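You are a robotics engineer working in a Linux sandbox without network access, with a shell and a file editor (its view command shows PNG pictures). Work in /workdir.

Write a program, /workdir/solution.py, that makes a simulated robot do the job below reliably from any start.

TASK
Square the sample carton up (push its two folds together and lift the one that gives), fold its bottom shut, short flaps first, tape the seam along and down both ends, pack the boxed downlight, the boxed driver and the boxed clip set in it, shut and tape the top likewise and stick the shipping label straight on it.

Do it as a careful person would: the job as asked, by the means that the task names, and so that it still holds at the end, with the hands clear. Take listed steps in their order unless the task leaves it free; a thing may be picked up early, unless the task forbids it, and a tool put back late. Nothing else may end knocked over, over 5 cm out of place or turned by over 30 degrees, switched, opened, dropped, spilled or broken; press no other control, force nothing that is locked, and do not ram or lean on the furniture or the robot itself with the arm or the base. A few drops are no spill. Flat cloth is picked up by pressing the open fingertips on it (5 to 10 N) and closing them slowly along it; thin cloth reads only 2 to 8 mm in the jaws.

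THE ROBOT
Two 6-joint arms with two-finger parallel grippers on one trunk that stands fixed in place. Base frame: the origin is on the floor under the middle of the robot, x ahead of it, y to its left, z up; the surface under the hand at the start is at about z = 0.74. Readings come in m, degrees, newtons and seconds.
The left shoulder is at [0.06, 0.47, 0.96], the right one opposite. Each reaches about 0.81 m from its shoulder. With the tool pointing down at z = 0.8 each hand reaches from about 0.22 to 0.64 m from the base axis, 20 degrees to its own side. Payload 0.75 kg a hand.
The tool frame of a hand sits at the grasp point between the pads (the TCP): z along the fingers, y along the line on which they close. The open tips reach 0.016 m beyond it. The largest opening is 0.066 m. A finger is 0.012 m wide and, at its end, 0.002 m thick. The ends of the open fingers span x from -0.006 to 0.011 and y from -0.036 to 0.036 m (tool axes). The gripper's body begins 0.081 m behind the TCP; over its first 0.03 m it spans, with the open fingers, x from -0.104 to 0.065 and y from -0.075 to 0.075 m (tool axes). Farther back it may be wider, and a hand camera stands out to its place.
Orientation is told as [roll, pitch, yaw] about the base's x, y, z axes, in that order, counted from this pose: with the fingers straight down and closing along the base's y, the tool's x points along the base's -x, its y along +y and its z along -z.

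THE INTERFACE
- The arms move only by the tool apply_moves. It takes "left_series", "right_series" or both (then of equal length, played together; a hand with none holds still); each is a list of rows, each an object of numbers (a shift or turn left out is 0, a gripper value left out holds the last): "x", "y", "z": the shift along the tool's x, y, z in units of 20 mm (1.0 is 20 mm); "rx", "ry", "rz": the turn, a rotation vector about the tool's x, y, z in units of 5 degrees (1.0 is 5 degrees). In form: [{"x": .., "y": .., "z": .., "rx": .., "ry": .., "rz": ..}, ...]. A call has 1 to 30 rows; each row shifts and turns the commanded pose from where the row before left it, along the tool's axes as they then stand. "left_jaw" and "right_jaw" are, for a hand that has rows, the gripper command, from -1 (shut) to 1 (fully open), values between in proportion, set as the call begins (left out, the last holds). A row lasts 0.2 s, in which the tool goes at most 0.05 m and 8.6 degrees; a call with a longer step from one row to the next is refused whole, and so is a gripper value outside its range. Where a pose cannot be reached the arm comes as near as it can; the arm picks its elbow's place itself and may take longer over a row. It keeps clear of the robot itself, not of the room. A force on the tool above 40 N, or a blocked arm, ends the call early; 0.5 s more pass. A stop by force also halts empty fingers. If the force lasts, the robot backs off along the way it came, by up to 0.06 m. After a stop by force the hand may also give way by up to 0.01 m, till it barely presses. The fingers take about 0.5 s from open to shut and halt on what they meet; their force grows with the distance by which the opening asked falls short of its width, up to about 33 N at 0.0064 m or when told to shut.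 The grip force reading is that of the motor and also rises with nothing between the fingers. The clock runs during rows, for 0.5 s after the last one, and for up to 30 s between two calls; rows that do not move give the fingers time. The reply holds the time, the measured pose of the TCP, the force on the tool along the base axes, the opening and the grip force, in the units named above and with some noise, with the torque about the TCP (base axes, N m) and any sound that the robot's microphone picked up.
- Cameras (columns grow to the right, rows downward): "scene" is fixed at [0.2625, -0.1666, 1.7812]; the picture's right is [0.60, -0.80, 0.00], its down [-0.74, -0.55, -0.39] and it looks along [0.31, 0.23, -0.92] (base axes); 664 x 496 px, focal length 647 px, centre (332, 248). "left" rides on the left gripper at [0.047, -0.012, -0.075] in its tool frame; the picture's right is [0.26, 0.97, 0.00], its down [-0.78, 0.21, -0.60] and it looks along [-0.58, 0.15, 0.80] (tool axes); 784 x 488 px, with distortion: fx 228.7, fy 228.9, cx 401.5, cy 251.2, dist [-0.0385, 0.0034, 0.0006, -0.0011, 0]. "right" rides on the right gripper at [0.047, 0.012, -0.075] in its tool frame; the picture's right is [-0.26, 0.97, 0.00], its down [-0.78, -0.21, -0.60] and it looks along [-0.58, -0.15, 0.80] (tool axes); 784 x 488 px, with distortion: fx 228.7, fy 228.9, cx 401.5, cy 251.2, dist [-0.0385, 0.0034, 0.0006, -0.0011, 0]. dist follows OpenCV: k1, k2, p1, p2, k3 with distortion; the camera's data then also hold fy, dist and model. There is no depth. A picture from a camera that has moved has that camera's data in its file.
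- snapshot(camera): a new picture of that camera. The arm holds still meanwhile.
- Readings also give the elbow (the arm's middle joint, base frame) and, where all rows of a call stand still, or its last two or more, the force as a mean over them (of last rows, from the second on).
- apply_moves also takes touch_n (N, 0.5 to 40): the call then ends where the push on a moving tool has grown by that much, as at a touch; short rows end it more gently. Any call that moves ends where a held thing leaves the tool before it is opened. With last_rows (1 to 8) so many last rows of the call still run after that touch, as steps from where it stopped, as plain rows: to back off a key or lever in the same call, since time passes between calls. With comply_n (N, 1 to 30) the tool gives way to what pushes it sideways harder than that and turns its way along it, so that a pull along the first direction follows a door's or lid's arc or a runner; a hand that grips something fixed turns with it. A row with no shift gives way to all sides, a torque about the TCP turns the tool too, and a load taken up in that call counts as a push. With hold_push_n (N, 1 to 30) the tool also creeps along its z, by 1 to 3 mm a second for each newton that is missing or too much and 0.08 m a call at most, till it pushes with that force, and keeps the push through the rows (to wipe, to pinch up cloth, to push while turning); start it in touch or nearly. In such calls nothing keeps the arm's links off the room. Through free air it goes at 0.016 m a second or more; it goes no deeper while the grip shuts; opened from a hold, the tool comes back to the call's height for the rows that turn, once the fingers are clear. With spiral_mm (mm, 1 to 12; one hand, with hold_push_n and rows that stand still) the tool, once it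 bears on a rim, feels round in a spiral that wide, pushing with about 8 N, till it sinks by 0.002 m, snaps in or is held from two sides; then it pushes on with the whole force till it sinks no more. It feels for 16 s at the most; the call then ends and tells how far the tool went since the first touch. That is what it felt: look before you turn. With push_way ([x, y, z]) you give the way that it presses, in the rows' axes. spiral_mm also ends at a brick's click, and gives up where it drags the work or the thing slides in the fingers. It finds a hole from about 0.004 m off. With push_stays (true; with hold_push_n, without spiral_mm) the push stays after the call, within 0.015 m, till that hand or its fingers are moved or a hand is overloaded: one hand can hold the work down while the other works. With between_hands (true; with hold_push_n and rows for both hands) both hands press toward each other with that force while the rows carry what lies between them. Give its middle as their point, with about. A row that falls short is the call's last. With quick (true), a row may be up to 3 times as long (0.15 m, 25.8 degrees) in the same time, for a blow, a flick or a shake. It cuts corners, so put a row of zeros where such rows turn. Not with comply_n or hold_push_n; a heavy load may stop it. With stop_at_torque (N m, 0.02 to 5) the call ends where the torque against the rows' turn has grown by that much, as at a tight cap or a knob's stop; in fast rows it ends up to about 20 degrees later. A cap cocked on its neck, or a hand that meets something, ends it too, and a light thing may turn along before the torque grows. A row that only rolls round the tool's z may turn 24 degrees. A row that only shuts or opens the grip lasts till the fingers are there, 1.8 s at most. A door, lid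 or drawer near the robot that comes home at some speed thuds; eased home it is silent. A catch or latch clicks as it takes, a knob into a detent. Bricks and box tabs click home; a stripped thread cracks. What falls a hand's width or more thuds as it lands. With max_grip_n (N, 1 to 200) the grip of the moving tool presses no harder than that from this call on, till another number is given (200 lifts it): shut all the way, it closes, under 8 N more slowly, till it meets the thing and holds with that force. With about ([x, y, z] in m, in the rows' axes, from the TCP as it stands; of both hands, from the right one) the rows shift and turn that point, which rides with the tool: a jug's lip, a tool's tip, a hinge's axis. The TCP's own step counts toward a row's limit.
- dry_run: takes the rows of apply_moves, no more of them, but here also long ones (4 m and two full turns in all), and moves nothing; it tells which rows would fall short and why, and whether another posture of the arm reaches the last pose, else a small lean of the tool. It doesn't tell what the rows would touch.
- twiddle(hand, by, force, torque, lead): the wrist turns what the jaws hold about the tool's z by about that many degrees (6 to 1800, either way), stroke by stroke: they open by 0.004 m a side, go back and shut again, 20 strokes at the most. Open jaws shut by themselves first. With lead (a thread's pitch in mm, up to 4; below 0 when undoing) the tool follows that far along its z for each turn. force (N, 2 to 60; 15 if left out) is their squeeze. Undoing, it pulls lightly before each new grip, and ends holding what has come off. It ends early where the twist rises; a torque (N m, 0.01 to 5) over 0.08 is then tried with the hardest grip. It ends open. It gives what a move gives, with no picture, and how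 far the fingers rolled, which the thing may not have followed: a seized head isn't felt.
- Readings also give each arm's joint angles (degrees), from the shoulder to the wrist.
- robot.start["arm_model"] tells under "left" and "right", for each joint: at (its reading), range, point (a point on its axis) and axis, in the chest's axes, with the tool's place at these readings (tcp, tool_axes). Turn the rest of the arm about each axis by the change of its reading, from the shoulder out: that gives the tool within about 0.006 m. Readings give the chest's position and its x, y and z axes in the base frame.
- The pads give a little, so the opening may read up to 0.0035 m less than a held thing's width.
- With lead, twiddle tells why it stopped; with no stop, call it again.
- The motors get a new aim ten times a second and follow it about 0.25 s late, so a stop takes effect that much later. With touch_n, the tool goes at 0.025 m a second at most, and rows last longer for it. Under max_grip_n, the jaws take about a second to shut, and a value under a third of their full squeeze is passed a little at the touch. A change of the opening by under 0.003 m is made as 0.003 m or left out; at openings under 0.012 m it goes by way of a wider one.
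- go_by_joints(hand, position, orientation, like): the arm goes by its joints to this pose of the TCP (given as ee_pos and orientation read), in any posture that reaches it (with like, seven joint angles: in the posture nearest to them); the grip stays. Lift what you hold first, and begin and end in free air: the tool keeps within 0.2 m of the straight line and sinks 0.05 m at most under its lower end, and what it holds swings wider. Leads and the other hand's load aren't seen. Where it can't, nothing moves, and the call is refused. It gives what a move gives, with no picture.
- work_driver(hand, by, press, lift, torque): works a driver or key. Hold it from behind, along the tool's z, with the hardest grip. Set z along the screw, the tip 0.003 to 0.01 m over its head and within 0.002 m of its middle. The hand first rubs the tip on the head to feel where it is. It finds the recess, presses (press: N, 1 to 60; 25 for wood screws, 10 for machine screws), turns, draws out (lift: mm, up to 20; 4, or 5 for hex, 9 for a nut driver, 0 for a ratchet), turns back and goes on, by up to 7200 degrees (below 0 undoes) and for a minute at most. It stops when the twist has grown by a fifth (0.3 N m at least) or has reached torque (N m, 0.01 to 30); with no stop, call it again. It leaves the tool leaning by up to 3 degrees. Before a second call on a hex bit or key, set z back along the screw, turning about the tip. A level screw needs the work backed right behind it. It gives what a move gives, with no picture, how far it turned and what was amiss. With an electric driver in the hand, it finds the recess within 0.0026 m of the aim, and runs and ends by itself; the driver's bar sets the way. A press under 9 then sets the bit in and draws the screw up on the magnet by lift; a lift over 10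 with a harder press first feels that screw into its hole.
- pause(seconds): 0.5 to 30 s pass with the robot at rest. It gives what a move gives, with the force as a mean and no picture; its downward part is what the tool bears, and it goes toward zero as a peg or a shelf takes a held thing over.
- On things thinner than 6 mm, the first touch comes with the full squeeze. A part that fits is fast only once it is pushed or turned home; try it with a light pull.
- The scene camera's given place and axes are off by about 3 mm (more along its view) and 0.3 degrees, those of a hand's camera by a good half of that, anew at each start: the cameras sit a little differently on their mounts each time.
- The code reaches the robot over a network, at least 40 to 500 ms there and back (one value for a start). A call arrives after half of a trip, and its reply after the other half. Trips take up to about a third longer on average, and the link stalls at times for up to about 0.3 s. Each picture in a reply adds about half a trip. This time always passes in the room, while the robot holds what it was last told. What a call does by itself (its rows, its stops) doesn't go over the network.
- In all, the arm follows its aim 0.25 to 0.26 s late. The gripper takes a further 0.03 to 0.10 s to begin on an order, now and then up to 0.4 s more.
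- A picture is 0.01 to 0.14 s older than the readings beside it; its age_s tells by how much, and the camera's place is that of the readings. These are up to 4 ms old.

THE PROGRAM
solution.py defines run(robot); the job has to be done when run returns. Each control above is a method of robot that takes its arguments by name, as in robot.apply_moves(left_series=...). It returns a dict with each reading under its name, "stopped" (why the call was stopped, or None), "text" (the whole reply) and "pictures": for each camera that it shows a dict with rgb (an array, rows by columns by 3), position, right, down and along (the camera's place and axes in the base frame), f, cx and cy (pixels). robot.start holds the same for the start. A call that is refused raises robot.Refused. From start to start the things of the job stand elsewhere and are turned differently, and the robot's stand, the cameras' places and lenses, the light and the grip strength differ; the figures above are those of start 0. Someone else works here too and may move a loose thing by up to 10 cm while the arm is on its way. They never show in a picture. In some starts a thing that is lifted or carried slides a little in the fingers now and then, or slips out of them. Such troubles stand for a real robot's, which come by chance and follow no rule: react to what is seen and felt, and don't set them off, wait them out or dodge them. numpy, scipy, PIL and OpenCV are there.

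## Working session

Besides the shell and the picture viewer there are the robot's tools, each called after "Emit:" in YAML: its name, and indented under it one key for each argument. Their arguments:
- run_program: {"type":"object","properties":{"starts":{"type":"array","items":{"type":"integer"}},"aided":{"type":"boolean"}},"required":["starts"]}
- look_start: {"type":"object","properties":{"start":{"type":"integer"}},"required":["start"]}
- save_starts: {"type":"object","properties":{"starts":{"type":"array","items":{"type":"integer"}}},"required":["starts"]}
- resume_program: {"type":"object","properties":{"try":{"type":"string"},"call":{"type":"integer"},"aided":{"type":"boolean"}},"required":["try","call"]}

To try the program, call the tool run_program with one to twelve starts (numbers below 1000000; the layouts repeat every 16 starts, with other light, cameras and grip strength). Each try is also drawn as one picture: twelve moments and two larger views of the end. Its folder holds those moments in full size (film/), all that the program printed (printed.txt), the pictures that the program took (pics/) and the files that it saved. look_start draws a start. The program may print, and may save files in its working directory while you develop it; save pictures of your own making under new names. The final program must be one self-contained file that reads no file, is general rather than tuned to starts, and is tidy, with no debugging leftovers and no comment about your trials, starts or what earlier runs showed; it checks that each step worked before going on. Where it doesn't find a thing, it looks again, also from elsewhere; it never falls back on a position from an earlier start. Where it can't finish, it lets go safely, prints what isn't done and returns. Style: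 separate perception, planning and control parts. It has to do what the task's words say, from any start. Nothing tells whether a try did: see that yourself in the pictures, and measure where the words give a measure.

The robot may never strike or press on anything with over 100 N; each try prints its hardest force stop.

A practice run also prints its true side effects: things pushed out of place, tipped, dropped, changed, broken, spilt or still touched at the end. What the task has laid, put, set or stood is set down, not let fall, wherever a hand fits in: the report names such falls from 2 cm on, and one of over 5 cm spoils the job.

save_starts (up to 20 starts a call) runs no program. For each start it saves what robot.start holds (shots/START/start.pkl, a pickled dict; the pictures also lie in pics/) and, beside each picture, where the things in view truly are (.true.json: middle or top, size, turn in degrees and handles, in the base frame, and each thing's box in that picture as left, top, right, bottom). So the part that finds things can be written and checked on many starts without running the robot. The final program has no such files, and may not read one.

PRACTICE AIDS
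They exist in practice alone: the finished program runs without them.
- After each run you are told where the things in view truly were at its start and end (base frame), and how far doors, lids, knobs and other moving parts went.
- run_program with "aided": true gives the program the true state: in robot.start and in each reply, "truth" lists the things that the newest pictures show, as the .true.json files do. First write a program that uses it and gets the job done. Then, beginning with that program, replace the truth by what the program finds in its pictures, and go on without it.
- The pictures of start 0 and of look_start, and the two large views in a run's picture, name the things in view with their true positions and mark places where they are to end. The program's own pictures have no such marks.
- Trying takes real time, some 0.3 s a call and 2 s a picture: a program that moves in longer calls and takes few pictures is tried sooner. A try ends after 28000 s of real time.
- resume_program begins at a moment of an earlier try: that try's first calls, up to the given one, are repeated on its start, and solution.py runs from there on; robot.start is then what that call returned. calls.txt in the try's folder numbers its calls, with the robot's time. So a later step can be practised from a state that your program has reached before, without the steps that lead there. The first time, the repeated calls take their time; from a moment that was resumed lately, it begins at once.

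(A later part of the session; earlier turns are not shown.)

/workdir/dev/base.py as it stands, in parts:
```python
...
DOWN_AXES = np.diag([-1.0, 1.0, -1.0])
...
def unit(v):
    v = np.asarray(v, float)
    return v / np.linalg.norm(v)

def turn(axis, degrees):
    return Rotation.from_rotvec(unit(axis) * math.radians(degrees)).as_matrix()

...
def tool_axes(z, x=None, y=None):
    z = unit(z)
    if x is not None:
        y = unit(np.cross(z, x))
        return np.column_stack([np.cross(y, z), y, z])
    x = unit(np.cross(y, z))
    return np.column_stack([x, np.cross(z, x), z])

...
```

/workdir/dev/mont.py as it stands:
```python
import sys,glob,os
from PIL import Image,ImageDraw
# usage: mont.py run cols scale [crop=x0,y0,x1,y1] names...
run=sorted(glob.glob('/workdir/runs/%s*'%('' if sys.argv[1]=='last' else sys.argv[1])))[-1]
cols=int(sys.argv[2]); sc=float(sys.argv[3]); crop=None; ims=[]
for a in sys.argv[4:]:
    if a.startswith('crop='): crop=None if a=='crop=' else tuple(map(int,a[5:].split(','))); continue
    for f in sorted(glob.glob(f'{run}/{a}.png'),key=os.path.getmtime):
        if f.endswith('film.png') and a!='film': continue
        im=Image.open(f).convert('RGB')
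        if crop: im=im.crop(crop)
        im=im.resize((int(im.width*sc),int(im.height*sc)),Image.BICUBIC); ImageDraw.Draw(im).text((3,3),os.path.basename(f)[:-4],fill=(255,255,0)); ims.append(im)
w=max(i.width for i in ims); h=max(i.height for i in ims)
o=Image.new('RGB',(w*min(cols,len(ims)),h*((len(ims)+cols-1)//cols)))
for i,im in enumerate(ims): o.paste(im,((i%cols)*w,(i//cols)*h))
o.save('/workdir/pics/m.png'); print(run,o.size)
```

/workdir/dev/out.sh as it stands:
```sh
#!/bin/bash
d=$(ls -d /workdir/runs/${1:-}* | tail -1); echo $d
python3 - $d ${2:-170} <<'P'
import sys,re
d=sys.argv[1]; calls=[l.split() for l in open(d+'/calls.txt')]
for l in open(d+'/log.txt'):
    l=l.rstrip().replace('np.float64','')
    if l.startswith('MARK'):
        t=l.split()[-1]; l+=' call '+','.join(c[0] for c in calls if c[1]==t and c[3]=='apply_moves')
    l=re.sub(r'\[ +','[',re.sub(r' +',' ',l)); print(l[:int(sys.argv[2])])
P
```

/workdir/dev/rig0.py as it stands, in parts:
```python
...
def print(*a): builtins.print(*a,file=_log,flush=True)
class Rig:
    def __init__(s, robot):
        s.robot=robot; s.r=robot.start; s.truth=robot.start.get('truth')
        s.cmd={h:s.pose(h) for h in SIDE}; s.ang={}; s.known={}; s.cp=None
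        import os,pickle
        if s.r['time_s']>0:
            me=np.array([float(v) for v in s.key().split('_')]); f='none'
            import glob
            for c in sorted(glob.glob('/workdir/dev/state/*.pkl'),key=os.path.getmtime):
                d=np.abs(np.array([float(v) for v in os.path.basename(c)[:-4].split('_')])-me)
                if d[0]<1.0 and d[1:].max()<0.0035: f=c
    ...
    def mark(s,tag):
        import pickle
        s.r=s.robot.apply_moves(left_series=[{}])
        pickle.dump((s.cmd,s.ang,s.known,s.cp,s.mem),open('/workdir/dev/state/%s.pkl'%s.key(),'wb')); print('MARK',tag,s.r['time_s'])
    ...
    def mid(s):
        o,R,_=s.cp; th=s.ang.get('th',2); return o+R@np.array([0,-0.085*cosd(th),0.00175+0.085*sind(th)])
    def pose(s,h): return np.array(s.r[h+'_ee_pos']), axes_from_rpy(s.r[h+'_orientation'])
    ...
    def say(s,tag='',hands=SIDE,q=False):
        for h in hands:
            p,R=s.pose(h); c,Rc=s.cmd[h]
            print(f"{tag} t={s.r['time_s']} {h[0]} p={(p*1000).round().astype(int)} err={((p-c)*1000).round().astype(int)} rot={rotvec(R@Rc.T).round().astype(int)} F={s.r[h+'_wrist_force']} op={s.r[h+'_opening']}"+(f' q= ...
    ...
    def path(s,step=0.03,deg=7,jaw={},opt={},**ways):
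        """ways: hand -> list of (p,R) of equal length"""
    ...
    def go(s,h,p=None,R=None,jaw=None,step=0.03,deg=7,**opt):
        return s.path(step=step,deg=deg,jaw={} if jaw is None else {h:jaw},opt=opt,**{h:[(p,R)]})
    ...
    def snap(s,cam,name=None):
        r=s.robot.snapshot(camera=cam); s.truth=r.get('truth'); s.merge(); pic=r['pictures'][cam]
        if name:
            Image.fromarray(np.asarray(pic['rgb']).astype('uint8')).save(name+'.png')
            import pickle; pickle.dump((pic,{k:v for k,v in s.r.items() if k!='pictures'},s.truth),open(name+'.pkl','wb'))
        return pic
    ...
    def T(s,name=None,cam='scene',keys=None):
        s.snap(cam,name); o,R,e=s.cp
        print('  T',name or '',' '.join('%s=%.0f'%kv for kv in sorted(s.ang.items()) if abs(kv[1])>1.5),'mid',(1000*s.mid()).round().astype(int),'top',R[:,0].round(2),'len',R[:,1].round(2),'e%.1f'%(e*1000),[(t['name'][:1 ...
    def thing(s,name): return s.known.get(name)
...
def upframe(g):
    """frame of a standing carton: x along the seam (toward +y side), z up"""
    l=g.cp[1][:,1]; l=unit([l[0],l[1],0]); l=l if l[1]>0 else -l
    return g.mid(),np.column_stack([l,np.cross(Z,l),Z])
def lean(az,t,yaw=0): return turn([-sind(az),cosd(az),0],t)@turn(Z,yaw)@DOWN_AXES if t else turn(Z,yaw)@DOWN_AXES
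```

Emit:
resume_program:
  try: "045_start11"
  call: 120
  aided: true

```text
start 11: the program ran to its end; ended at 310 s after 34 calls; force stops 0; side effects: order back bottom is still touched; order gun is still touched; picture: runs/049_start11/film.png
truly, at the start (base frame, m): sample carton middle [0.378, 0.009, 0.742], turned -102.0 degrees; boxed downlight middle [0.495, 0.324, 0.761], turned -60.0 degrees; sample carton inside top [0.334, 0.018, 0.828], turned -102.0 degrees; boxed driver middle [0.305, 0.422, 0.756], turned 6.0 degrees; boxed clip set middle [0.321, 0.292, 0.755], turned -37.0 degrees; shipping label middle [0.66, -0.255, 0.815], turned -91.0 degrees; sample carton back wall middle [0.343, -0.158, 0.752], turned to 178.0 degrees (shut 90.0, open 0.0); sample carton back bottom flap middle [0.251, -0.138, 0.752], turned to 0.0 degrees (shut 90.0, open 0.0); sample carton left wall middle [0.385, 0.043, 0.749], turned to 2.0 degrees (shut 90.0, open 0.0); sample carton back top flap middle [0.434, -0.177, 0.752], turned to 0.0 degrees (shut 90.0, open 0.0); sample carton front bottom flap middle [0.286, 0.028, 0.742], turned to 0.0 degrees (shut 90.0, open 0.0); sample carton left bottom flap middle [0.297, 0.062, 0.749], turned to 0.0 degrees (shut 90.0, open 0.0); sample carton front top flap middle [0.469, -0.011, 0.742], turned to 0.0 degrees (shut 90.0, open 0.0); sample carton left top flap middle [0.473, 0.024, 0.749], turned to 0.0 degrees (shut 90.0, open 0.0); leaflet middle [0.727, 0.136, 0.873], turned -86.0 degrees; red tape gun middle [0.428, -0.428, 0.769], turned -16.0 degrees
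truly, at the end (base frame, m): sample carton middle [0.364, -0.1, 0.876], turned -21.0 degrees; boxed downlight middle [0.495, 0.324, 0.761], turned -60.0 degrees; sample carton inside top [0.394, -0.019, 0.921], turned -21.0 degrees; boxed driver middle [0.305, 0.422, 0.756], turned 6.0 degrees; boxed clip set middle [0.321, 0.292, 0.755], turned -37.0 degrees; shipping label middle [0.66, -0.255, 0.815], turned -91.0 degrees; sample carton left bottom flap middle [0.318, 0.011, 0.919], turned to 95.6 degrees (shut 90.0, open 0.0); sample carton back bottom flap middle [0.403, 0.024, 0.927], turned to 90.4 degrees (shut 90.0, open 0.0); sample carton front bottom flap middle [0.379, -0.06, 0.927], turned to 90.1 degrees (shut 90.0, open 0.0); red tape gun middle [0.6, -0.093, 1.115], turned -39.0 degrees; sample carton left wall middle [0.277, 0.025, 0.876], turned to 92.1 degrees (shut 90.0, open 0.0); sample carton back wall middle [0.418, 0.065, 0.876], turned to 87.9 degrees (shut 90.0, open 0.0); sample carton right bottom flap middle [0.464, -0.047, 0.921], turned to 92.9 degrees (shut 90.0, open 0.0); sample carton left top flap middle [0.277, 0.025, 0.786], turned to -0.0 degrees (shut 90.0, open 0.0); sample carton right wall middle [0.505, -0.06, 0.876], turned to 92.1 degrees (shut 90.0, open 0.0); sample carton back top flap middle [0.419, 0.066, 0.783], turned to -1.9 degrees (shut 90.0, open 0.0)
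truly, parts that move: sample carton back wall turns from 90 (shut) to 0 (open) degrees: 178 at the start, 87.9 to 178 on the way, 87.9 at the end; sample carton back bottom flap turns from 90 (shut) to 0 (open) degrees: 0 at the start, 0 to 90.4 on the way, 90.4 at the end; sample carton left wall turns from 90 (shut) to 0 (open) degrees: 2 at the start, 2 to 92.1 on the way, 92.1 at the end; sample carton back top flap turns from 90 (shut) to 0 (open) degrees: 0 at the start, -1.9 to 0 on the way, -1.9 at the end; sample carton front bottom flap turns from 90 (shut) to 0 (open) degrees: 0 at the start, 0 to 90.2 on the way, 90.1 at the end; sample carton left bottom flap turns from 90 (shut) to 0 (open) degrees: 0 at the start, 0 to 95.6 on the way, 95.6 at the end; sample carton front top flap turns from 90 (shut) to 0 (open) degrees: 0 at the start, 0 to 3.3 on the way, 3.3 at the end; sample carton left top flap turns from 90 (shut) to 0 (open) degrees: 0 at the start, 0 to 0 on the way, -0 at the end
```

```bash
cd /workdir; dev/out.sh 049 220 | grep -v "^ T"; python3 dev/mont.py last 4 0.75 crop=230,40,600,360 gripR rolledR liftR aboveR z18 x60 up away
```

```text
/workdir/runs/049_start11
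 centre off [1. 0. -0.] handle off [1. -1. 1.] -15.0 0 roller [-323. 415. -114.] [-0.9, 0.0, 1.8] [-0.13, -0.13, -0.12] 0.0218 []
 centre off [2. -1. -3.] handle off [3. -3. 2.] -33.0 65 roller [-326. 443. -119.] [0.9, 0.5, -1.5] [0.05, 0.31, -0.03] 0.0218 []
 centre off [3. -2. -3.] handle off [4. -4. 2.] -34.0 65 roller [-291. 415. -78.] [3.7, -2.2, -7.5] [0.14, 0.29, 0.09] 0.0218 []
 centre off [16. -11. -2.] handle off [17. -14. 1.] -42.0 86 roller [-99. 3. 91.] [7.5, 3.8, -3.9] [0.06, 0.12, 0.01] 0.022 []
MARK above 292.4 call 137
 centre off [15. -11. -1.] handle off [16. -14. 1.] -32.0 87 roller [-99. 1. 81.] [4.9, 3.1, 1.1] [-0.14, 0.2, 0.0] 0.022 []
 centre off [15. -11. -0.] handle off [15. -14. 2.] -29.0 87 roller [-100. -1. 80.] [5.4, 2.5, 4.3] [-0.14, 0.12, -0.04] 0.0218 []
 centre off [14. -11. 0.] handle off [15. -13. 1.] -27.0 88 roller [-100. -3. 79.] [4.2, 2.8, 8.7] [-0.06, 0.12, -0.05] 0.0218 []
 centre off [14. -11. 0.] handle off [14. -14. 0.] -25.0 88 roller [-99. -4. 79.] [2.5, 1.5, 8.9] [-0.11, 0.1, -0.05] 0.0218 []
MARK down 299.6 call 146
 centre off [14. -10. 1.] handle off [15. -14. 1.] -24.0 88 roller [-89. -1. 78.] [4.6, 0.9, 8.8] [-0.06, -0.19, 0.08] 0.0218 []
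 centre off [13. -10. 0.] handle off [14. -14. 1.] -25.0 88 roller [-70. -2. 78.] [4.9, 2.0, 7.8] [-0.09, -0.23, 0.04] 0.0218 []
 centre off [16. -11. -1.] handle off [17. -15. 2.] -44.0 85 roller [-60. 6. 96.] [0.1, 0.1, -6.0] [0.16, 0.11, 0.01] 0.0218 []
 centre off [18. -11. -0.] handle off [19. -15. 1.] -39.0 86 roller [-197. 4. 110.] [-8.5, -4.1, -6.5] [0.11, 0.1, -0.05] 0.0218 []
/workdir/runs/049_start11 (1108, 480)
```

View /workdir/pics/m.png

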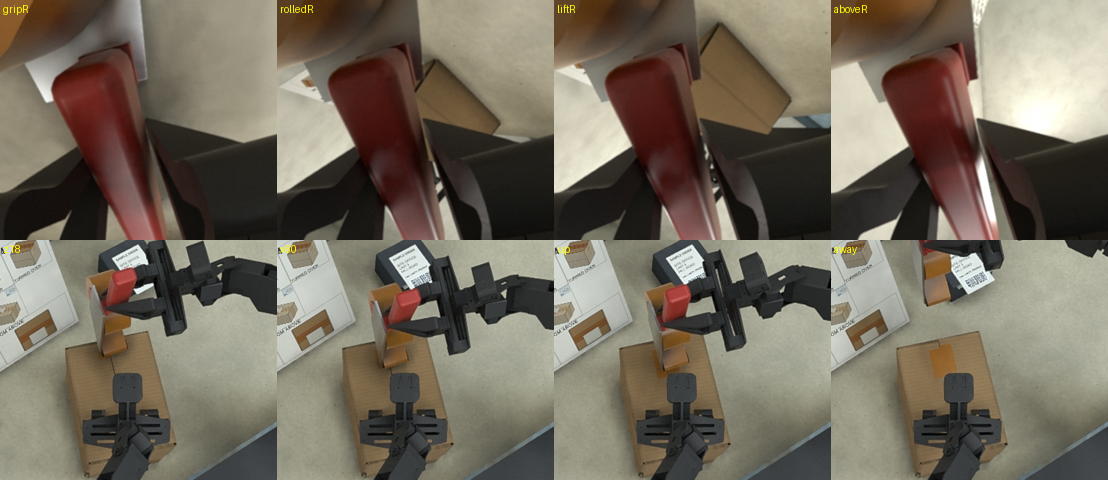

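```bash
cd /workdir; cp solution.py dev/exp/049.py
python3 dev/mont.py last 4 2.0 crop=290,100,430,260 z18 x60 up away; cat runs/049_start11/calls.txt | tail -22 | tr '\n' ';'; cat runs/049_start11/printed.txt | head
```

```text
/workdir/runs/049_start11 (1120, 320)
133 286.0 s snapshot;134 290.9 s apply_moves;135 291.0 s snapshot;136 291.3 s snapshot;137 292.4 s apply_moves;138 294.3 s apply_moves;139 294.4 s snapshot;140 295.8 s apply_moves;141 295.9 s snapshot;142 297.2 s apply_moves;143 297.3 s snapshot;144 298.5 s apply_moves;145 298.6 s snapshot;146 299.6 s apply_moves;147 301.4 s apply_moves;148 301.4 s snapshot;149 303.2 s apply_moves;150 303.3 s snapshot;151 305.6 s apply_moves;152 305.7 s snapshot;153 310.1 s apply_moves;154 310.2 s snapshot;
```

View /workdir/pics/m.png

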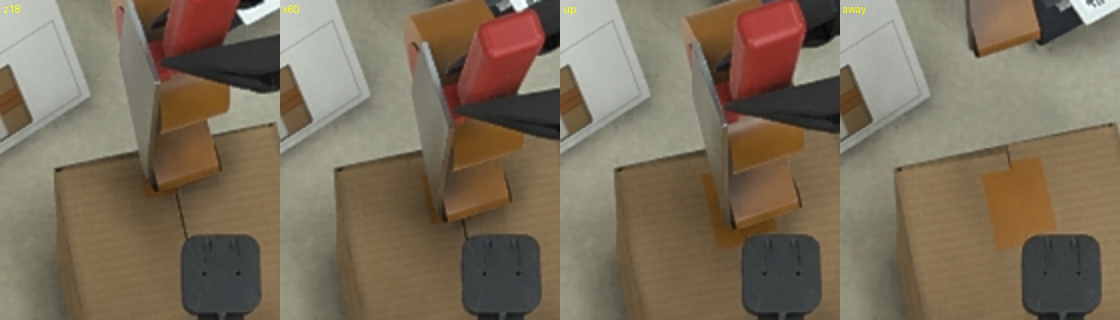

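```bash
cd /workdir; cat > solution.py <<'E'
import sys; sys.path.insert(0,'/workdir/dev')
from rig0 import *
ROLLER=np.array([0.1425,-0.0515,0]); NOSE=np.array([0.147,-0.058,-0.029])
@safe
def run(robot):
    g=Rig(robot); D=DOWN_AXES
    g.T('a'); m,F=upframe(g)
    Rg=D@turn(Z,180); pg=np.array([-0.050,-0.017,-0.008])
    def gun(x,z,phi,y=0):
        G=F@turn(Z,180)@turn(Y,phi)@np.column_stack([X,Z,-Y]); return m+F@[x,y,0.054+z]+G@(pg-ROLLER),G@Rg
    g.go('right',*gun(-0.20,0.01,90)); g.T('b')
    G=turn(Z,-36)@turn(Y,35)@turn(X,65)
    g.go('right',np.array([0.53,-0.28,0.96]),G@Rg); g.snap('right','v1'); g.say('v',['right'],q=True)
    G=turn(Z,-16)@turn(Y,35)@turn(X,65)
    g.go('right',np.array([0.58,-0.22,0.96]),G@Rg); g.snap('right','v2'); g.say('v',['right'],q=True)
E
```

```text
(no output)
```

Emit:
resume_program:
  try: "048_start11"
  call: 147
  aided: true

```text
start 11: the program ran to its end; ended at 313 s after 7 calls; force stops 0; side effects: order back bottom is still touched; order front bottom is still touched; order gun is still touched; picture: runs/050_start11/film.png
truly, at the start (base frame, m): sample carton middle [0.378, 0.009, 0.742], turned -102.0 degrees; boxed downlight middle [0.495, 0.324, 0.761], turned -60.0 degrees; sample carton inside top [0.334, 0.018, 0.828], turned -102.0 degrees; boxed driver middle [0.305, 0.422, 0.756], turned 6.0 degrees; boxed clip set middle [0.321, 0.292, 0.755], turned -37.0 degrees; shipping label middle [0.66, -0.255, 0.815], turned -91.0 degrees; sample carton back wall middle [0.343, -0.158, 0.752], turned to 178.0 degrees (shut 90.0, open 0.0); sample carton back bottom flap middle [0.251, -0.138, 0.752], turned to 0.0 degrees (shut 90.0, open 0.0); sample carton left wall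 middle [0.385, 0.043, 0.749], turned to 2.0 degrees (shut 90.0, open 0.0); sample carton back top flap middle [0.434, -0.177, 0.752], turned to 0.0 degrees (shut 90.0, open 0.0); sample carton front bottom flap middle [0.286, 0.028, 0.742], turned to 0.0 degrees (shut 90.0, open 0.0); sample carton left bottom flap middle [0.297, 0.062, 0.749], turned to 0.0 degrees (shut 90.0, open 0.0); sample carton front top flap middle [0.469, -0.011, 0.742], turned to 0.0 degrees (shut 90.0, open 0.0); sample carton left top flap middle [0.473, 0.024, 0.749], turned to 0.0 degrees (shut 90.0, open 0.0); leaflet middle [0.727, 0.136, 0.873], turned -86.0 degrees; red tape gun middle [0.428, -0.428, 0.769], turned -16.0 degrees
truly, at the end (base frame, m): sample carton middle [0.363, -0.1, 0.876], turned -21.0 degrees; boxed downlight middle [0.495, 0.324, 0.761], turned -60.0 degrees; sample carton inside top [0.394, -0.019, 0.921], turned -21.0 degrees; boxed driver middle [0.305, 0.422, 0.756], turned 6.0 degrees; boxed clip set middle [0.321, 0.292, 0.755], turned -37.0 degrees; shipping label middle [0.66, -0.255, 0.816], turned -91.0 degrees; sample carton left bottom flap middle [0.317, 0.011, 0.919], turned to 95.6 degrees (shut 90.0, open 0.0); sample carton back bottom flap middle [0.403, 0.024, 0.927], turned to 90.4 degrees (shut 90.0, open 0.0); sample carton front bottom flap middle [0.379, -0.06, 0.929], turned to 87.1 degrees (shut 90.0, open 0.0); red tape gun middle [0.593, -0.215, 0.945], turned -10.0 degrees; sample carton left wall middle [0.277, 0.025, 0.876], turned to 92.1 degrees (shut 90.0, open 0.0); sample carton back wall middle [0.418, 0.064, 0.876], turned to 87.9 degrees (shut 90.0, open 0.0); sample carton right bottom flap middle [0.464, -0.047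, 0.921], turned to 92.9 degrees (shut 90.0, open 0.0); sample carton left top flap middle [0.277, 0.025, 0.786], turned to -0.0 degrees (shut 90.0, open 0.0); sample carton right wall middle [0.505, -0.061, 0.876], turned to 92.1 degrees (shut 90.0, open 0.0); sample carton back top flap middle [0.419, 0.066, 0.783], turned to -1.9 degrees (shut 90.0, open 0.0)
truly, parts that move: sample carton back wall turns from 90 (shut) to 0 (open) degrees: 178 at the start, 87.9 to 178 on the way, 87.9 at the end; sample carton back bottom flap turns from 90 (shut) to 0 (open) degrees: 0 at the start, 0 to 90.4 on the way, 90.4 at the end; sample carton left wall turns from 90 (shut) to 0 (open) degrees: 2 at the start, 2 to 92.1 on the way, 92.1 at the end; sample carton back top flap turns from 90 (shut) to 0 (open) degrees: 0 at the start, -1.9 to 0 on the way, -1.9 at the end; sample carton front bottom flap turns from 90 (shut) to 0 (open) degrees: 0 at the start, 0 to 87.6 on the way, 87.1 at the end; sample carton left bottom flap turns from 90 (shut) to 0 (open) degrees: 0 at the start, 0 to 95.6 on the way, 95.6 at the end; sample carton front top flap turns from 90 (shut) to 0 (open) degrees: 0 at the start, 0 to 3.3 on the way, 3.3 at the end; sample carton left top flap turns from 90 (shut) to 0 (open) degrees: 0 at the start, 0 to 0 on the way, -0 at the end
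```

```bash
cd /workdir; dev/out.sh 050 220 | grep -v "^ T"; python3 dev/mont.py last 3 1.0 crop=330,0,700,300 v1 v2 crop=230,40,600,340 b
```

```text
/workdir/runs/050_start11
v t=311.3 r p=[510 -239 976] err=[-20 41 16] rot=[2 0 5] F=[-12.1, 6.7, 16.1] op=0.0247 q=[7 21 106 -92 -62 5] [('heard', 'snap')]
v t=312.8 r p=[568 -204 990] err=[-12 17 30] rot=[3 1 1] F=[-19.8, -2.6, 23.1] op=0.0353 q=[8 39 72 -104 -77 20]
/workdir/runs/050_start11 (1110, 300)
```

View /workdir/pics/m.png

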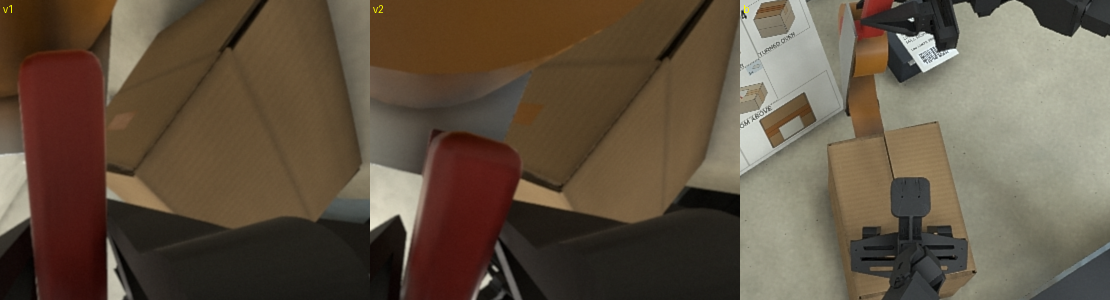

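```bash
cd /workdir
python3 - <<'E'
s=open('dev/rig0.py').read()
s=s.replace("""class Rig:
    def __init__(s, robot):
        s.robot=robot;""","""class Ears:
    def __init__(s,robot): s._r=robot; s.start=robot.start
    def __getattr__(s,n):
        f=getattr(s._r,n)
        def call(**k):
            r=f(**k)
            if r.get('heard'): print('HEARD',r['heard'],r['time_s'])
            return r
        return call
class Rig:
    def __init__(s, robot):
        s.robot=Ears(robot);""")
s+='''
ROLLER=np.array([0.1425,-0.0515,0]); NOSE=np.array([0.147,-0.058,-0.029]); RG=DOWN_AXES@turn(Z,180); PG=np.array([-0.050,-0.017,-0.008])
def true_roller(g):
    t=g.thing('red tape gun'); c=np.array(t['centre']); h=np.array(t['handles'][0]); G=g.pose('right')[1]@RG.T
    a=G@np.array([-0.094,-0.017,0]); w=np.cross(unit(a),unit(h-c)); G=Rotation.from_rotvec(w).as_matrix()@G
    return c+G@ROLLER
def read_roller(g):
    p,R=g.pose('right'); return p+R@RG.T@(ROLLER-PG)
'''
open('dev/rig0.py','w').write(s)
E
cat > solution.py <<'E'
import sys; sys.path.insert(0,'/workdir/dev')
from rig0 import *
@safe
def run(robot):
    g=Rig(robot); D=DOWN_AXES; tip=np.array([0,0,0.015])
    g.T('a'); m,F=upframe(g); m=m+Z*0.054
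    def rel(tag):
        g.snap('scene',tag); print(tag,'true',(1000*(true_roller(g)-m)@F).round(),'read',(1000*(read_roller(g)-m)@F).round(),g.r['right_wrist_force'],g.r['right_ft_torque'],g.r['right_opening'],'mid',(1000*g.mid()).round())
    def gun(x,z,phi,y=0):
        G=F@turn(Z,180)@turn(Y,phi)@np.column_stack([X,Z,-Y]); return m+F@[x,y,z]+G@(PG-ROLLER),G@RG
    g.go('right',*gun(-0.08,0.018,82),step=0.004); rel('x80')
    g.go('left',g.cmd['left'][0]+Z*0.04); R=lean(80,40,0)
    g.path(jaw={'left':-1},left=[(m+F@[0.05,-0.065,0.04]-R@tip,R),(m+F@[0.05,-0.065,0.01]-R@tip,R)]); g.go('left',m+F@[0.05,-0.065,-0.003]-R@tip,step=0.004); rel('side'); g.mark('side')
    for z in (0.05,0.058,0.064,0.070,0.076,0.085): g.go('right',*gun(-0.08,z,82),step=0.004); rel('z%d'%(z*1000))
    g.go('right',*gun(-0.04,0.085,82),step=0.008); rel('x40')
    g.go('right',*gun(-0.04,0.02,82),step=0.008); rel('down2')
    g.go('right',*gun(0.0,0.02,82),step=0.008); rel('x0')
    g.go('right',*gun(0.03,0.02,82,y=0.04),step=0.008); rel('y40')
    g.go('right',*gun(0.06,0.02,82,y=0.04),step=0.008); rel('y40b')
    g.go('right',*gun(0.06,0.10,82,y=0.04),step=0.008); rel('up')
    g.go('right',*gun(-0.20,0.10,82,y=0.04)); rel('away')
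E
```

```text
(no output)
```

Emit:
resume_program:
  try: "049_start11"
  call: 146
  aided: true

```text
start 11: the program ran to its end; ended at 333 s after 34 calls; force stops 0; side effects: order back bottom is still touched; order gun is still touched; picture: runs/051_start11/film.png
truly, at the start (base frame, m): sample carton middle [0.378, 0.009, 0.742], turned -102.0 degrees; boxed downlight middle [0.495, 0.324, 0.761], turned -60.0 degrees; sample carton inside top [0.334, 0.018, 0.828], turned -102.0 degrees; boxed driver middle [0.305, 0.422, 0.756], turned 6.0 degrees; boxed clip set middle [0.321, 0.292, 0.755], turned -37.0 degrees; shipping label middle [0.66, -0.255, 0.815], turned -91.0 degrees; sample carton back wall middle [0.343, -0.158, 0.752], turned to 178.0 degrees (shut 90.0, open 0.0); sample carton back bottom flap middle [0.251, -0.138, 0.752], turned to 0.0 degrees (shut 90.0, open 0.0); sample carton left wall middle [0.385, 0.043, 0.749], turned to 2.0 degrees (shut 90.0, open 0.0); sample carton back top flap middle [0.434, -0.177, 0.752], turned to 0.0 degrees (shut 90.0, open 0.0); sample carton front bottom flap middle [0.286, 0.028, 0.742], turned to 0.0 degrees (shut 90.0, open 0.0); sample carton left bottom flap middle [0.297, 0.062, 0.749], turned to 0.0 degrees (shut 90.0, open 0.0); sample carton front top flap middle [0.469, -0.011, 0.742], turned to 0.0 degrees (shut 90.0, open 0.0); sample carton left top flap middle [0.473, 0.024, 0.749], turned to 0.0 degrees (shut 90.0, open 0.0); leaflet middle [0.727, 0.136, 0.873], turned -86.0 degrees; red tape gun middle [0.428, -0.428, 0.769], turned -16.0 degrees
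truly, at the end (base frame, m): sample carton middle [0.364, -0.1, 0.876], turned -21.0 degrees; boxed downlight middle [0.495, 0.324, 0.761], turned -60.0 degrees; sample carton inside top [0.394, -0.019, 0.921], turned -21.0 degrees; boxed driver middle [0.305, 0.422, 0.756], turned 6.0 degrees; boxed clip set middle [0.321, 0.292, 0.755], turned -37.0 degrees; shipping label middle [0.66, -0.255, 0.815], turned -91.0 degrees; sample carton back bottom flap middle [0.404, 0.024, 0.927], turned to 90.4 degrees (shut 90.0, open 0.0); sample carton left bottom flap middle [0.318, 0.011, 0.919], turned to 95.6 degrees (shut 90.0, open 0.0); sample carton back wall middle [0.419, 0.065, 0.876], turned to 88.0 degrees (shut 90.0, open 0.0); red tape gun middle [0.586, -0.135, 1.136], turned -45.0 degrees; sample carton left wall middle [0.277, 0.025, 0.876], turned to 92.0 degrees (shut 90.0, open 0.0); sample carton front bottom flap middle [0.379, -0.06, 0.927], turned to 90.3 degrees (shut 90.0, open 0.0); sample carton right bottom flap middle [0.465, -0.047, 0.921], turned to 92.9 degrees (shut 90.0, open 0.0); sample carton back top flap middle [0.419, 0.066, 0.783], turned to -1.6 degrees (shut 90.0, open 0.0); sample carton left top flap middle [0.277, 0.025, 0.786], turned to -0.0 degrees (shut 90.0, open 0.0); sample carton right wall middle [0.506, -0.06, 0.876], turned to 92.0 degrees (shut 90.0, open 0.0)
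truly, parts that move: sample carton back wall turns from 90 (shut) to 0 (open) degrees: 178 at the start, 87.9 to 178 on the way, 88 at the end; sample carton back bottom flap turns from 90 (shut) to 0 (open) degrees: 0 at the start, 0 to 90.4 on the way, 90.4 at the end; sample carton left wall turns from 90 (shut) to 0 (open) degrees: 2 at the start, 2 to 92.1 on the way, 92 at the end; sample carton back top flap turns from 90 (shut) to 0 (open) degrees: 0 at the start, -1.8 to 0 on the way, -1.6 at the end; sample carton front bottom flap turns from 90 (shut) to 0 (open) degrees: 0 at the start, 0 to 90.4 on the way, 90.3 at the end; sample carton left bottom flap turns from 90 (shut) to 0 (open) degrees: 0 at the start, 0 to 95.6 on the way, 95.6 at the end; sample carton front top flap turns from 90 (shut) to 0 (open) degrees: 0 at the start, 0 to 3.3 on the way, 3.3 at the end; sample carton left top flap turns from 90 (shut) to 0 (open) degrees: 0 at the start, 0 to 0 on the way, -0 at the end
```

```bash
cd /workdir; dev/out.sh 051 220 | grep -v "^ T"; python3 dev/mont.py last 4 1.4 crop=280,90,470,340 z85 x0 y40b away
```

```text
/workdir/runs/051_start11
x80 true [-89. -1. 8.] read [-89. -1. 24.] [4.8, 1.6, 9.7] [-0.05, -0.26, 0.07] 0.0218 mid [391. -18. 876.]
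side true [-87. -1. 9.] read [-87. -2. 24.] [3.5, 1.5, 8.8] [-0.11, -0.11, 0.04] 0.0218 mid [391. -17. 876.]
MARK side 307.9 call 154
HEARD rip 310.4
z50 true [-78. 2. 9.] read [-81. 6. 26.] [-1.3, -1.8, -3.1] [0.13, 0.0, 0.02] 0.0218 mid [391. -17. 876.]
z58 true [-77. 2. 11.] read [-80. 7. 29.] [-3.5, -2.6, -6.1] [0.17, 0.13, 0.03] 0.0218 mid [391. -17. 876.]
z64 true [-75. 1. 15.] read [-80. 7. 33.] [-2.8, -1.4, -6.1] [0.16, 0.12, 0.05] 0.0218 mid [391. -17. 876.]
z70 true [-78. 2. 18.] read [-79. 7. 36.] [-1.3, -1.7, -6.2] [0.13, 0.1, 0.07] 0.0218 mid [391. -17. 876.]
z76 true [-76. 3. 21.] read [-79. 7. 40.] [0.0, -0.4, -5.6] [0.15, 0.06, 0.03] 0.0218 mid [391. -17. 876.]
z85 true [-77. 1. 28.] read [-80. 6. 48.] [-0.7, 0.2, -6.5] [0.1, 0.11, 0.05] 0.0218 mid [391. -18. 876.]
x40 true [-41. -2. 36.] read [-42. 2. 54.] [6.7, 5.9, -2.2] [0.11, 0.12, 0.03] 0.0218 mid [391. -18. 876.]
HEARD rip 321.6
down2 true [-39. -3. 9.] read [-42. -1. 24.] [0.8, 0.2, 5.9] [-0.18, -0.03, -0.04] 0.0218 mid [391. -17. 876.]
HEARD rip 323.5
x0 true [-6. -4. 9.] read [-8. -3. 23.] [4.5, 1.4, 7.9] [-0.07, -0.17, 0.07] 0.0218 mid [391. -17. 876.]
HEARD rip 325.7
y40 true [27. 33. 9.] read [25. 36. 23.] [3.9, 2.5, 7.3] [0.2, -0.13, 0.08] 0.0218 mid [391. -17. 876.]
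y40b true [52. 33. 9.] read [53. 36. 23.] [3.1, 1.5, 6.6] [-0.1, -0.08, 0.08] 0.0218 mid [391. -17. 876.]
up true [62. 46. 50.] read [59. 45. 67.] [0.8, 1.2, -7.2] [0.11, 0.08, 0.06] 0.0218 mid [391. -18. 876.]
HEARD snap 333.1
away true [-194. 49. 57.] read [-198. 45. 76.] [-7.3, -3.5, -5.3] [0.11, 0.1, 0.02] 0.0218 mid [391. -18. 876.]
/workdir/runs/051_start11 (1064, 350)
```

View /workdir/pics/m.png

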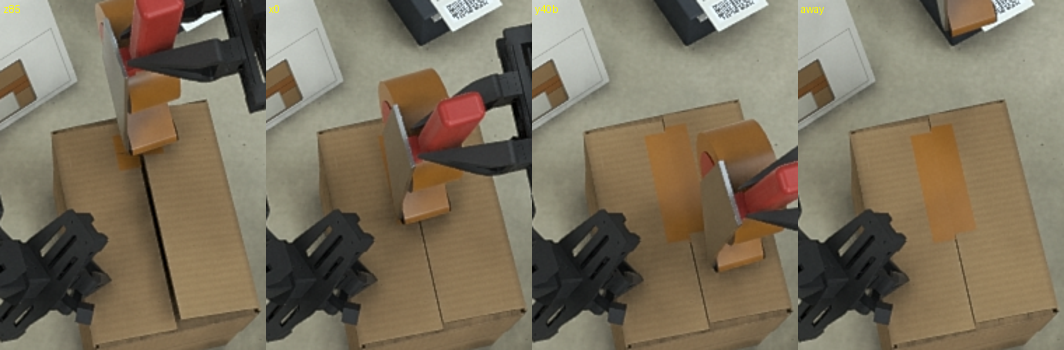

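```bash
cd /workdir
cat > solution.py <<'E'
import sys; sys.path.insert(0,'/workdir/dev')
from rig0 import *
@safe
def run(robot):
    g=Rig(robot); D=DOWN_AXES; tip=np.array([0,0,0.015])
    g.T('a'); m,F=upframe(g); m=m+Z*0.054
    def rel(tag):
        g.snap('scene',tag); r=(true_roller(g)-m)@F
        print(tag,'true',(1000*r).round(),'read',(1000*(read_roller(g)-m)@F).round(),'bias',(bias*1000).round(),g.r['right_wrist_force'],g.r['right_ft_torque'],g.r['right_opening'],'mid',(1000*g.mid()).round(),g.ang['fb'],g.ang['bb']); return r
    def gun(P,phi):
        G=F@turn(Z,180)@turn(Y,phi)@np.column_stack([X,Z,-Y]); return m+F@P+G@(PG-ROLLER),G@RG
    bias=np.array([0,0,0.05])
    def to(tag,x,z,phi,servo=(1,1,1),off=(0,0,0),step=0.006):
        P=np.array([x,0,z]); g.go('right',*gun(P+bias+off,phi),step=step); r=rel(tag); bias[:]+=0.7*(P-r)*servo
    to('n1',-0.165,-0.05,100); to('n2',-0.160,-0.05,100)
    W=0.1345
    to('w0',-W,-0.05,100,(0,1,1),(0.015,0,0)); to('w1',-W,-0.03,100,(0,1,1),(0.015,0,0)); to('w2',-W,-0.01,98,(0,1,1),(0.015,0,0))
    to('w3',-W,0.010,95,(0,1,0),(0.015,0,0))
    to('t0',-0.10,0.010,90,(0,1,0),(0.005,0,-0.015)); to('t1',-0.06,0.010,85,(1,1,0),(0,0,-0.03)); to('t2',-0.03,0.010,80,(1,1,0),(0,0,-0.03))
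    g.go('left',g.cmd['left'][0]+Z*0.04); R=lean(80,40,0)
    g.path(jaw={'left':-1},left=[(m+F@[0.03,-0.068,0.04]-R@tip,R),(m+F@[0.0,-0.068,0.01]-R@tip,R)]); g.go('left',m+F@[0.0,-0.068,-0.003]-R@tip,step=0.004); rel('side'); g.mem['bias']=bias.copy(); g.mark('side')
    to('t3',0.02,0.010,75,(1,1,0),(0,0,-0.03)); to('t4',0.07,0.010,68,(1,1,0),(0,0,-0.03)); to('t5',0.11,0.010,62,(1,1,0),(0,0,-0.025))
    to('e0',W+0.003,0.0,58,(0,1,0),(0,0,-0.015)); to('e1',W,-0.02,55,(0,1,1),(-0.012,0,-0.015)); to('e2',W,-0.035,52,(0,1,1),(-0.015,0,-0.015)); to('e3',W,-0.055,50,(0,1,1),(-0.015,0,-0.015))
    to('o1',W+0.03,-0.05,50,(0,0,0)); to('o2',W+0.03,0.08,60,(0,0,0)); to('o3',-0.20,0.08,85,(0,0,0),step=0.03)
    g.go('left',g.cmd['left'][0]+Z*0.06); g.go('left',np.array([0.22,0.18,1.0]),tool_axes([0.45,-0.6,-0.6],x=-Z)); g.snap('left','far'); g.snap('scene','end'); g.mark('taped')
E
```

```text
(no output)
```

Emit:
resume_program:
  try: "048_start11"
  call: 130
  aided: true

```text
start 11: the program ran to its end; ended at 352 s after 49 calls; force stops 0; side effects: order gun is still touched; picture: runs/052_start11/film.png
truly, at the start (base frame, m): sample carton middle [0.378, 0.009, 0.742], turned -102.0 degrees; boxed downlight middle [0.495, 0.324, 0.761], turned -60.0 degrees; sample carton inside top [0.334, 0.018, 0.828], turned -102.0 degrees; boxed driver middle [0.305, 0.422, 0.756], turned 6.0 degrees; boxed clip set middle [0.321, 0.292, 0.755], turned -37.0 degrees; shipping label middle [0.66, -0.255, 0.815], turned -91.0 degrees; sample carton back wall middle [0.343, -0.158, 0.752], turned to 178.0 degrees (shut 90.0, open 0.0); sample carton back bottom flap middle [0.251, -0.138, 0.752], turned to 0.0 degrees (shut 90.0, open 0.0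); sample carton left wall middle [0.385, 0.043, 0.749], turned to 2.0 degrees (shut 90.0, open 0.0); sample carton back top flap middle [0.434, -0.177, 0.752], turned to 0.0 degrees (shut 90.0, open 0.0); sample carton front bottom flap middle [0.286, 0.028, 0.742], turned to 0.0 degrees (shut 90.0, open 0.0); sample carton left bottom flap middle [0.297, 0.062, 0.749], turned to 0.0 degrees (shut 90.0, open 0.0); sample carton front top flap middle [0.469, -0.011, 0.742], turned to 0.0 degrees (shut 90.0, open 0.0); sample carton left top flap middle [0.473, 0.024, 0.749], turned to 0.0 degrees (shut 90.0, open 0.0); leaflet middle [0.727, 0.136, 0.873], turned -86.0 degrees; red tape gun middle [0.428, -0.428, 0.769], turned -16.0 degrees
truly, at the end (base frame, m): sample carton middle [0.365, -0.097, 0.876], turned -21.0 degrees; boxed downlight middle [0.495, 0.324, 0.761], turned -60.0 degrees; sample carton inside top [0.396, -0.015, 0.921], turned -21.0 degrees; boxed driver middle [0.305, 0.422, 0.756], turned 6.0 degrees; boxed clip set middle [0.321, 0.292, 0.755], turned -37.0 degrees; shipping label middle [0.66, -0.255, 0.815], turned -91.0 degrees; red tape gun middle [0.602, -0.083, 1.135], turned 9.0 degrees; sample carton left wall middle [0.279, 0.029, 0.876], turned to 91.9 degrees (shut 90.0, open 0.0); sample carton left bottom flap middle [0.32, 0.015, 0.919], turned to 95.3 degrees (shut 90.0, open 0.0); sample carton back bottom flap middle [0.406, 0.028, 0.935], turned to 79.0 degrees (shut 90.0, open 0.0); sample carton back wall middle [0.421, 0.068, 0.876], turned to 88.1 degrees (shut 90.0, open 0.0); sample carton left top flap middle [0.279, 0.029, 0.787], turned to -0.0 degrees (shut 90.0, open 0.0); sample carton front bottom flap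 middle [0.38, -0.057, 0.936], turned to 78.7 degrees (shut 90.0, open 0.0); sample carton right bottom flap middle [0.466, -0.043, 0.921], turned to 92.8 degrees (shut 90.0, open 0.0); sample carton back top flap middle [0.421, 0.068, 0.783], turned to 0.2 degrees (shut 90.0, open 0.0)
truly, parts that move: sample carton back wall turns from 90 (shut) to 0 (open) degrees: 178 at the start, 87.9 to 178 on the way, 88.1 at the end; sample carton back bottom flap turns from 90 (shut) to 0 (open) degrees: 0 at the start, 0 to 90.4 on the way, 79 at the end; sample carton left wall turns from 90 (shut) to 0 (open) degrees: 2 at the start, 2 to 92.1 on the way, 91.9 at the end; sample carton back top flap turns from 90 (shut) to 0 (open) degrees: 0 at the start, -1.9 to 0.3 on the way, 0.2 at the end; sample carton front bottom flap turns from 90 (shut) to 0 (open) degrees: 0 at the start, 0 to 90.3 on the way, 78.7 at the end; sample carton left bottom flap turns from 90 (shut) to 0 (open) degrees: 0 at the start, 0 to 95.6 on the way, 95.3 at the end; sample carton front top flap turns from 90 (shut) to 0 (open) degrees: 0 at the start, 0 to 3.3 on the way, 1.1 at the end; sample carton left top flap turns from 90 (shut) to 0 (open) degrees: 0 at the start, 0 to 0 on the way, -0 at the end
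```

```bash
cd /workdir; dev/out.sh 052 220 | grep -v "^ T"; python3 dev/mont.py last 3 1.0 crop=230,80,600,400 t2 t5 e3 end crop=200,80,570,400 far
```

```text
/workdir/runs/052_start11
n1 true [-150. 8. -64.] read [-161. 9. -44.] bias [0. 0. 50.] [0.1, 0.0, -6.9] [0.08, -0.06, -0.01] 0.022 mid [391. -18. 876.] 87.3 90.4
n2 true [-157. 1. -41.] read [-168. 3. -20.] bias [-11. -6. 60.] [-5.8, -3.6, -5.4] [0.11, 0.0, 0.01] 0.022 mid [391. -18. 876.] 87.3 90.4
w0 true [-137. 0. -57.] read [-144. 5. -34.] bias [-13. -7. 54.] [11.2, 2.5, -4.3] [-0.12, -0.33, 0.09] 0.022 mid [391. -18. 876.] 87.3 90.4
w1 true [-135. -0. -42.] read [-141. 7. -17.] bias [-13. -7. 58.] [2.5, -0.6, -8.7] [-0.05, -0.4, 0.08] 0.022 mid [391. -18. 876.] 87.3 90.4
w2 true [-136. -7. -14.] read [-140. 4. 11.] bias [-13. -7. 66.] [4.2, 0.0, -6.0] [-0.08, -0.2, 0.08] 0.022 mid [391. -18. 876.] 87.3 90.4
w3 true [-125. -12. 11.] read [-133. 6. 35.] bias [-13. -2. 69.] [1.0, 0.1, -6.6] [0.08, 0.04, 0.05] 0.022 mid [391. -18. 876.] 87.3 90.4
t0 true [-105. -8. 14.] read [-111. 11. 37.] bias [-13. 7. 69.] [7.7, 3.5, -1.3] [-0.03, 0.11, -0.05] 0.0218 mid [391. -18. 876.] 87.5 90.4
HEARD rip 306.8
t1 true [-73. -8. 10.] read [-77. 16. 30.] bias [-13. 13. 69.] [5.5, 3.9, 1.6] [-0.07, 0.06, 0.08] 0.0218 mid [391. -18. 876.] 90.3 90.4
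HEARD rip 309.6
t2 true [-34. -2. 9.] read [-35. 21. 29.] bias [-4. 18. 69.] [5.6, 3.8, -0.9] [0.02, 0.04, 0.07] 0.0218 mid [391. -18. 876.] 90.3 90.4
side true [-34. -1. 10.] read [-34. 21. 29.] bias [-1. 19. 69.] [4.9, 2.1, -2.1] [0.03, 0.15, 0.02] 0.0218 mid [393. -17. 876.] 90.3 89.2
MARK side 316.1 call 154
t3 true [18. -3. 10.] read [18. 23. 26.] bias [-1. 19. 69.] [5.5, 5.5, -3.0] [0.08, 0.1, 0.08] 0.0218 mid [393. -17. 876.] 90.2 89.2
HEARD snap 322.6
t4 true [63. 3. 12.] read [71. 27. 25.] bias [0. 22. 69.] [3.5, 4.9, -3.9] [0.13, 0.2, 0.06] 0.0218 mid [393. -17. 876.] 88.5 89.3
t5 true [103. 4. 18.] read [115. 28. 28.] bias [5. 20. 69.] [0.0, 0.4, -4.1] [-0.06, 0.24, 0.05] 0.0218 mid [393. -17. 876.] 84.1 89.3
e0 true [135. 6. 19.] read [149. 26. 30.] bias [10. 17. 69.] [0.9, -4.6, -4.7] [-0.01, 0.34, 0.07] 0.0218 mid [393. -17. 876.] 78.8 89.3
e1 true [125. -3. 9.] read [138. 17. 18.] bias [10. 12. 69.] [-1.2, 0.6, -1.2] [0.01, 0.45, 0.06] 0.022 mid [393. -17. 876.] 78.8 89.3
e2 true [132. 15. -29.] read [137. 21. -17.] bias [10. 14. 49.] [-2.2, 1.9, -0.9] [0.09, 0.55, -0.04] 0.0223 mid [393. -17. 876.] 78.8 90.4
e3 true [133. 15. -33.] read [143. 5. -26.] bias [10. 4. 45.] [-3.9, -1.7, 6.0] [0.04, 0.01, 0.08] 0.022 mid [393. -17. 876.] 78.8 90.4
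o1 true [159. 19. -49.] read [172. 5. -43.] bias [10. -7. 30.] [0.8, -5.1, -4.4] [0.19, 0.28, 0.0] 0.0218 mid [393. -17. 876.] 78.8 90.4
o2 true [166. -16. 54.] read [179. -2. 71.] bias [10. -7. 30.] [-1.1, 1.2, -5.7] [0.14, 0.24, -0.1] 0.022 mid [393. -17. 876.] 78.7 90.4
FAST JOINT right 2 [74. -0. 97. 34. -8. -61.] [69. -1. 97. -2. -7. -23.]
FAST JOINT right 3 [69. -1. 97. -2. -7. -23.] [65. -0. 97. -38. -8. 15.]
o3 true [-180. -15. 58.] read [-190. -1. 83.] bias [10. -7. 30.] [-8.4, -5.6, -6.7] [0.1, 0.11, 0.01] 0.0218 mid [393. -17. 876.] 78.7 90.4
MARK taped 352.4 call 179
/workdir/runs/052_start11 (1110, 640)
```

View /workdir/pics/m.png

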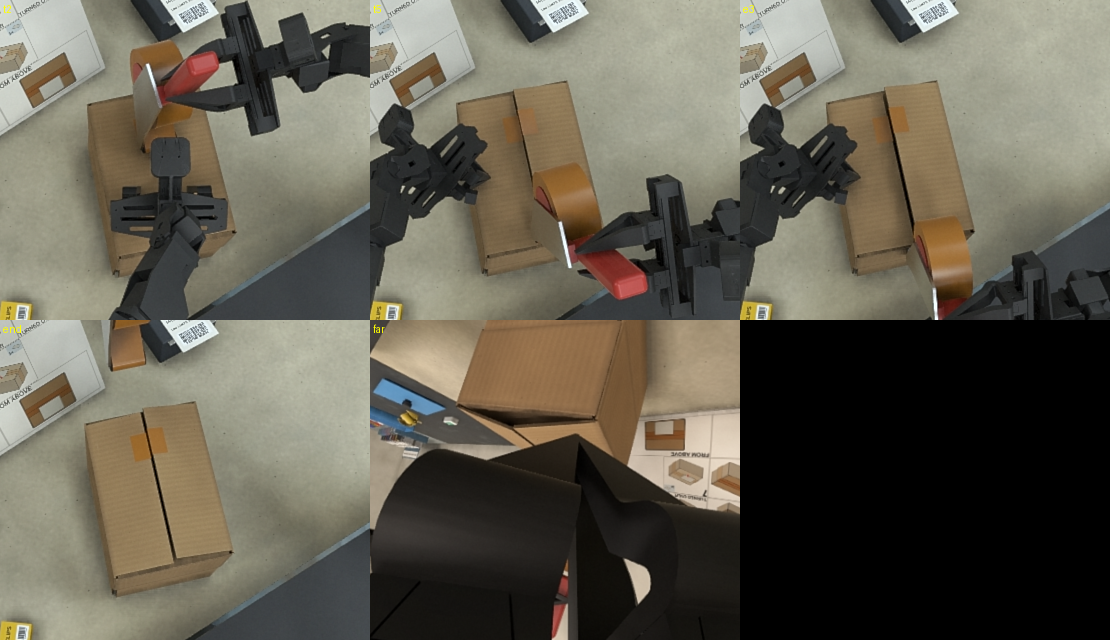

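```bash
cd /workdir; cp solution.py dev/exp/052.py
cat > solution.py <<'E'
import sys; sys.path.insert(0,'/workdir/dev')
from rig0 import *
@safe
def run(robot):
    g=Rig(robot); D=DOWN_AXES; tip=np.array([0,0,0.015])
    g.T('a'); m,F=upframe(g); m=m+Z*0.054
    def rel(tag):
        g.snap('scene',tag); r=(true_roller(g)-m)@F; t=g.thing('red tape gun'); a=(np.array(t['handles'][0])-t['centre'])@F
        print(tag,'true',(1000*r).round(),'phi %.0f'%(math.degrees(math.atan2(a[2],a[0]))+10.3),'read',(1000*(read_roller(g)-m)@F).round(),g.r['right_wrist_force'],g.r['right_ft_torque'],g.r['right_opening'],g.r['right_grip_force'],'mid',(1000*g.mid()).round()); return r
    def gun(P,phi):
        G=F@turn(Z,180)@turn(Y,phi)@np.column_stack([X,Z,-Y]); return m+F@P+G@(PG-ROLLER),G@RG
    bias=np.array([-0.012,-0.003,0.058])
    def to(tag,x,z,phi,twist=0,servo=(1,1,1),off=(0,0,0),step=0.006):
        P=np.array([x,0,z]); p,R=gun(P+bias+off,phi); g.go('right',p,R@turn(Z,twist),step=step,deg=2); r=rel(tag); bias[:]+=0.6*(P-r)*servo
    to('n1',-0.165,-0.045,95); to('n2',-0.160,-0.045,95)
    W=0.1345
    for k,tw in enumerate((0,5,10,15,20,25,30)):
        to('w%d'%tw,-W,-0.045+0.012*(k%2),95,-tw,(0,0,0),(0.012,0,0))
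    for tw in (15,0): to('b%d'%tw,-W,-0.045,95,-tw,(0,0,0),(0.012,0,0))
    to('off',-0.165,-0.045,95,0,(0,0,0)); g.snap('right','offR')
    G=turn(Z,-16)@turn(Y,25)@turn(X,75)
    g.go('right',np.array([0.53,-0.20,1.04]),G@RG); g.snap('right','v1'); g.say('v',['right'],q=True)
E
python3 - <<'E'
import sys; sys.path.insert(0,'/workdir/dev')
from base import *
F=turn(Z,159.5); RG=DOWN_AXES@turn(Z,180)
G=F@turn(Z,180)@turn(Y,95)@np.column_stack([X,Z,-Y]); R=G@RG
for tw in (0,-20): print(((R@turn(Z,tw)@RG.T@np.array([0.1925,-0.0345,0]))@F).round(3))
E
```

```text
[ 0.051 -0.    -0.189]
[-0.016  0.    -0.195]
```

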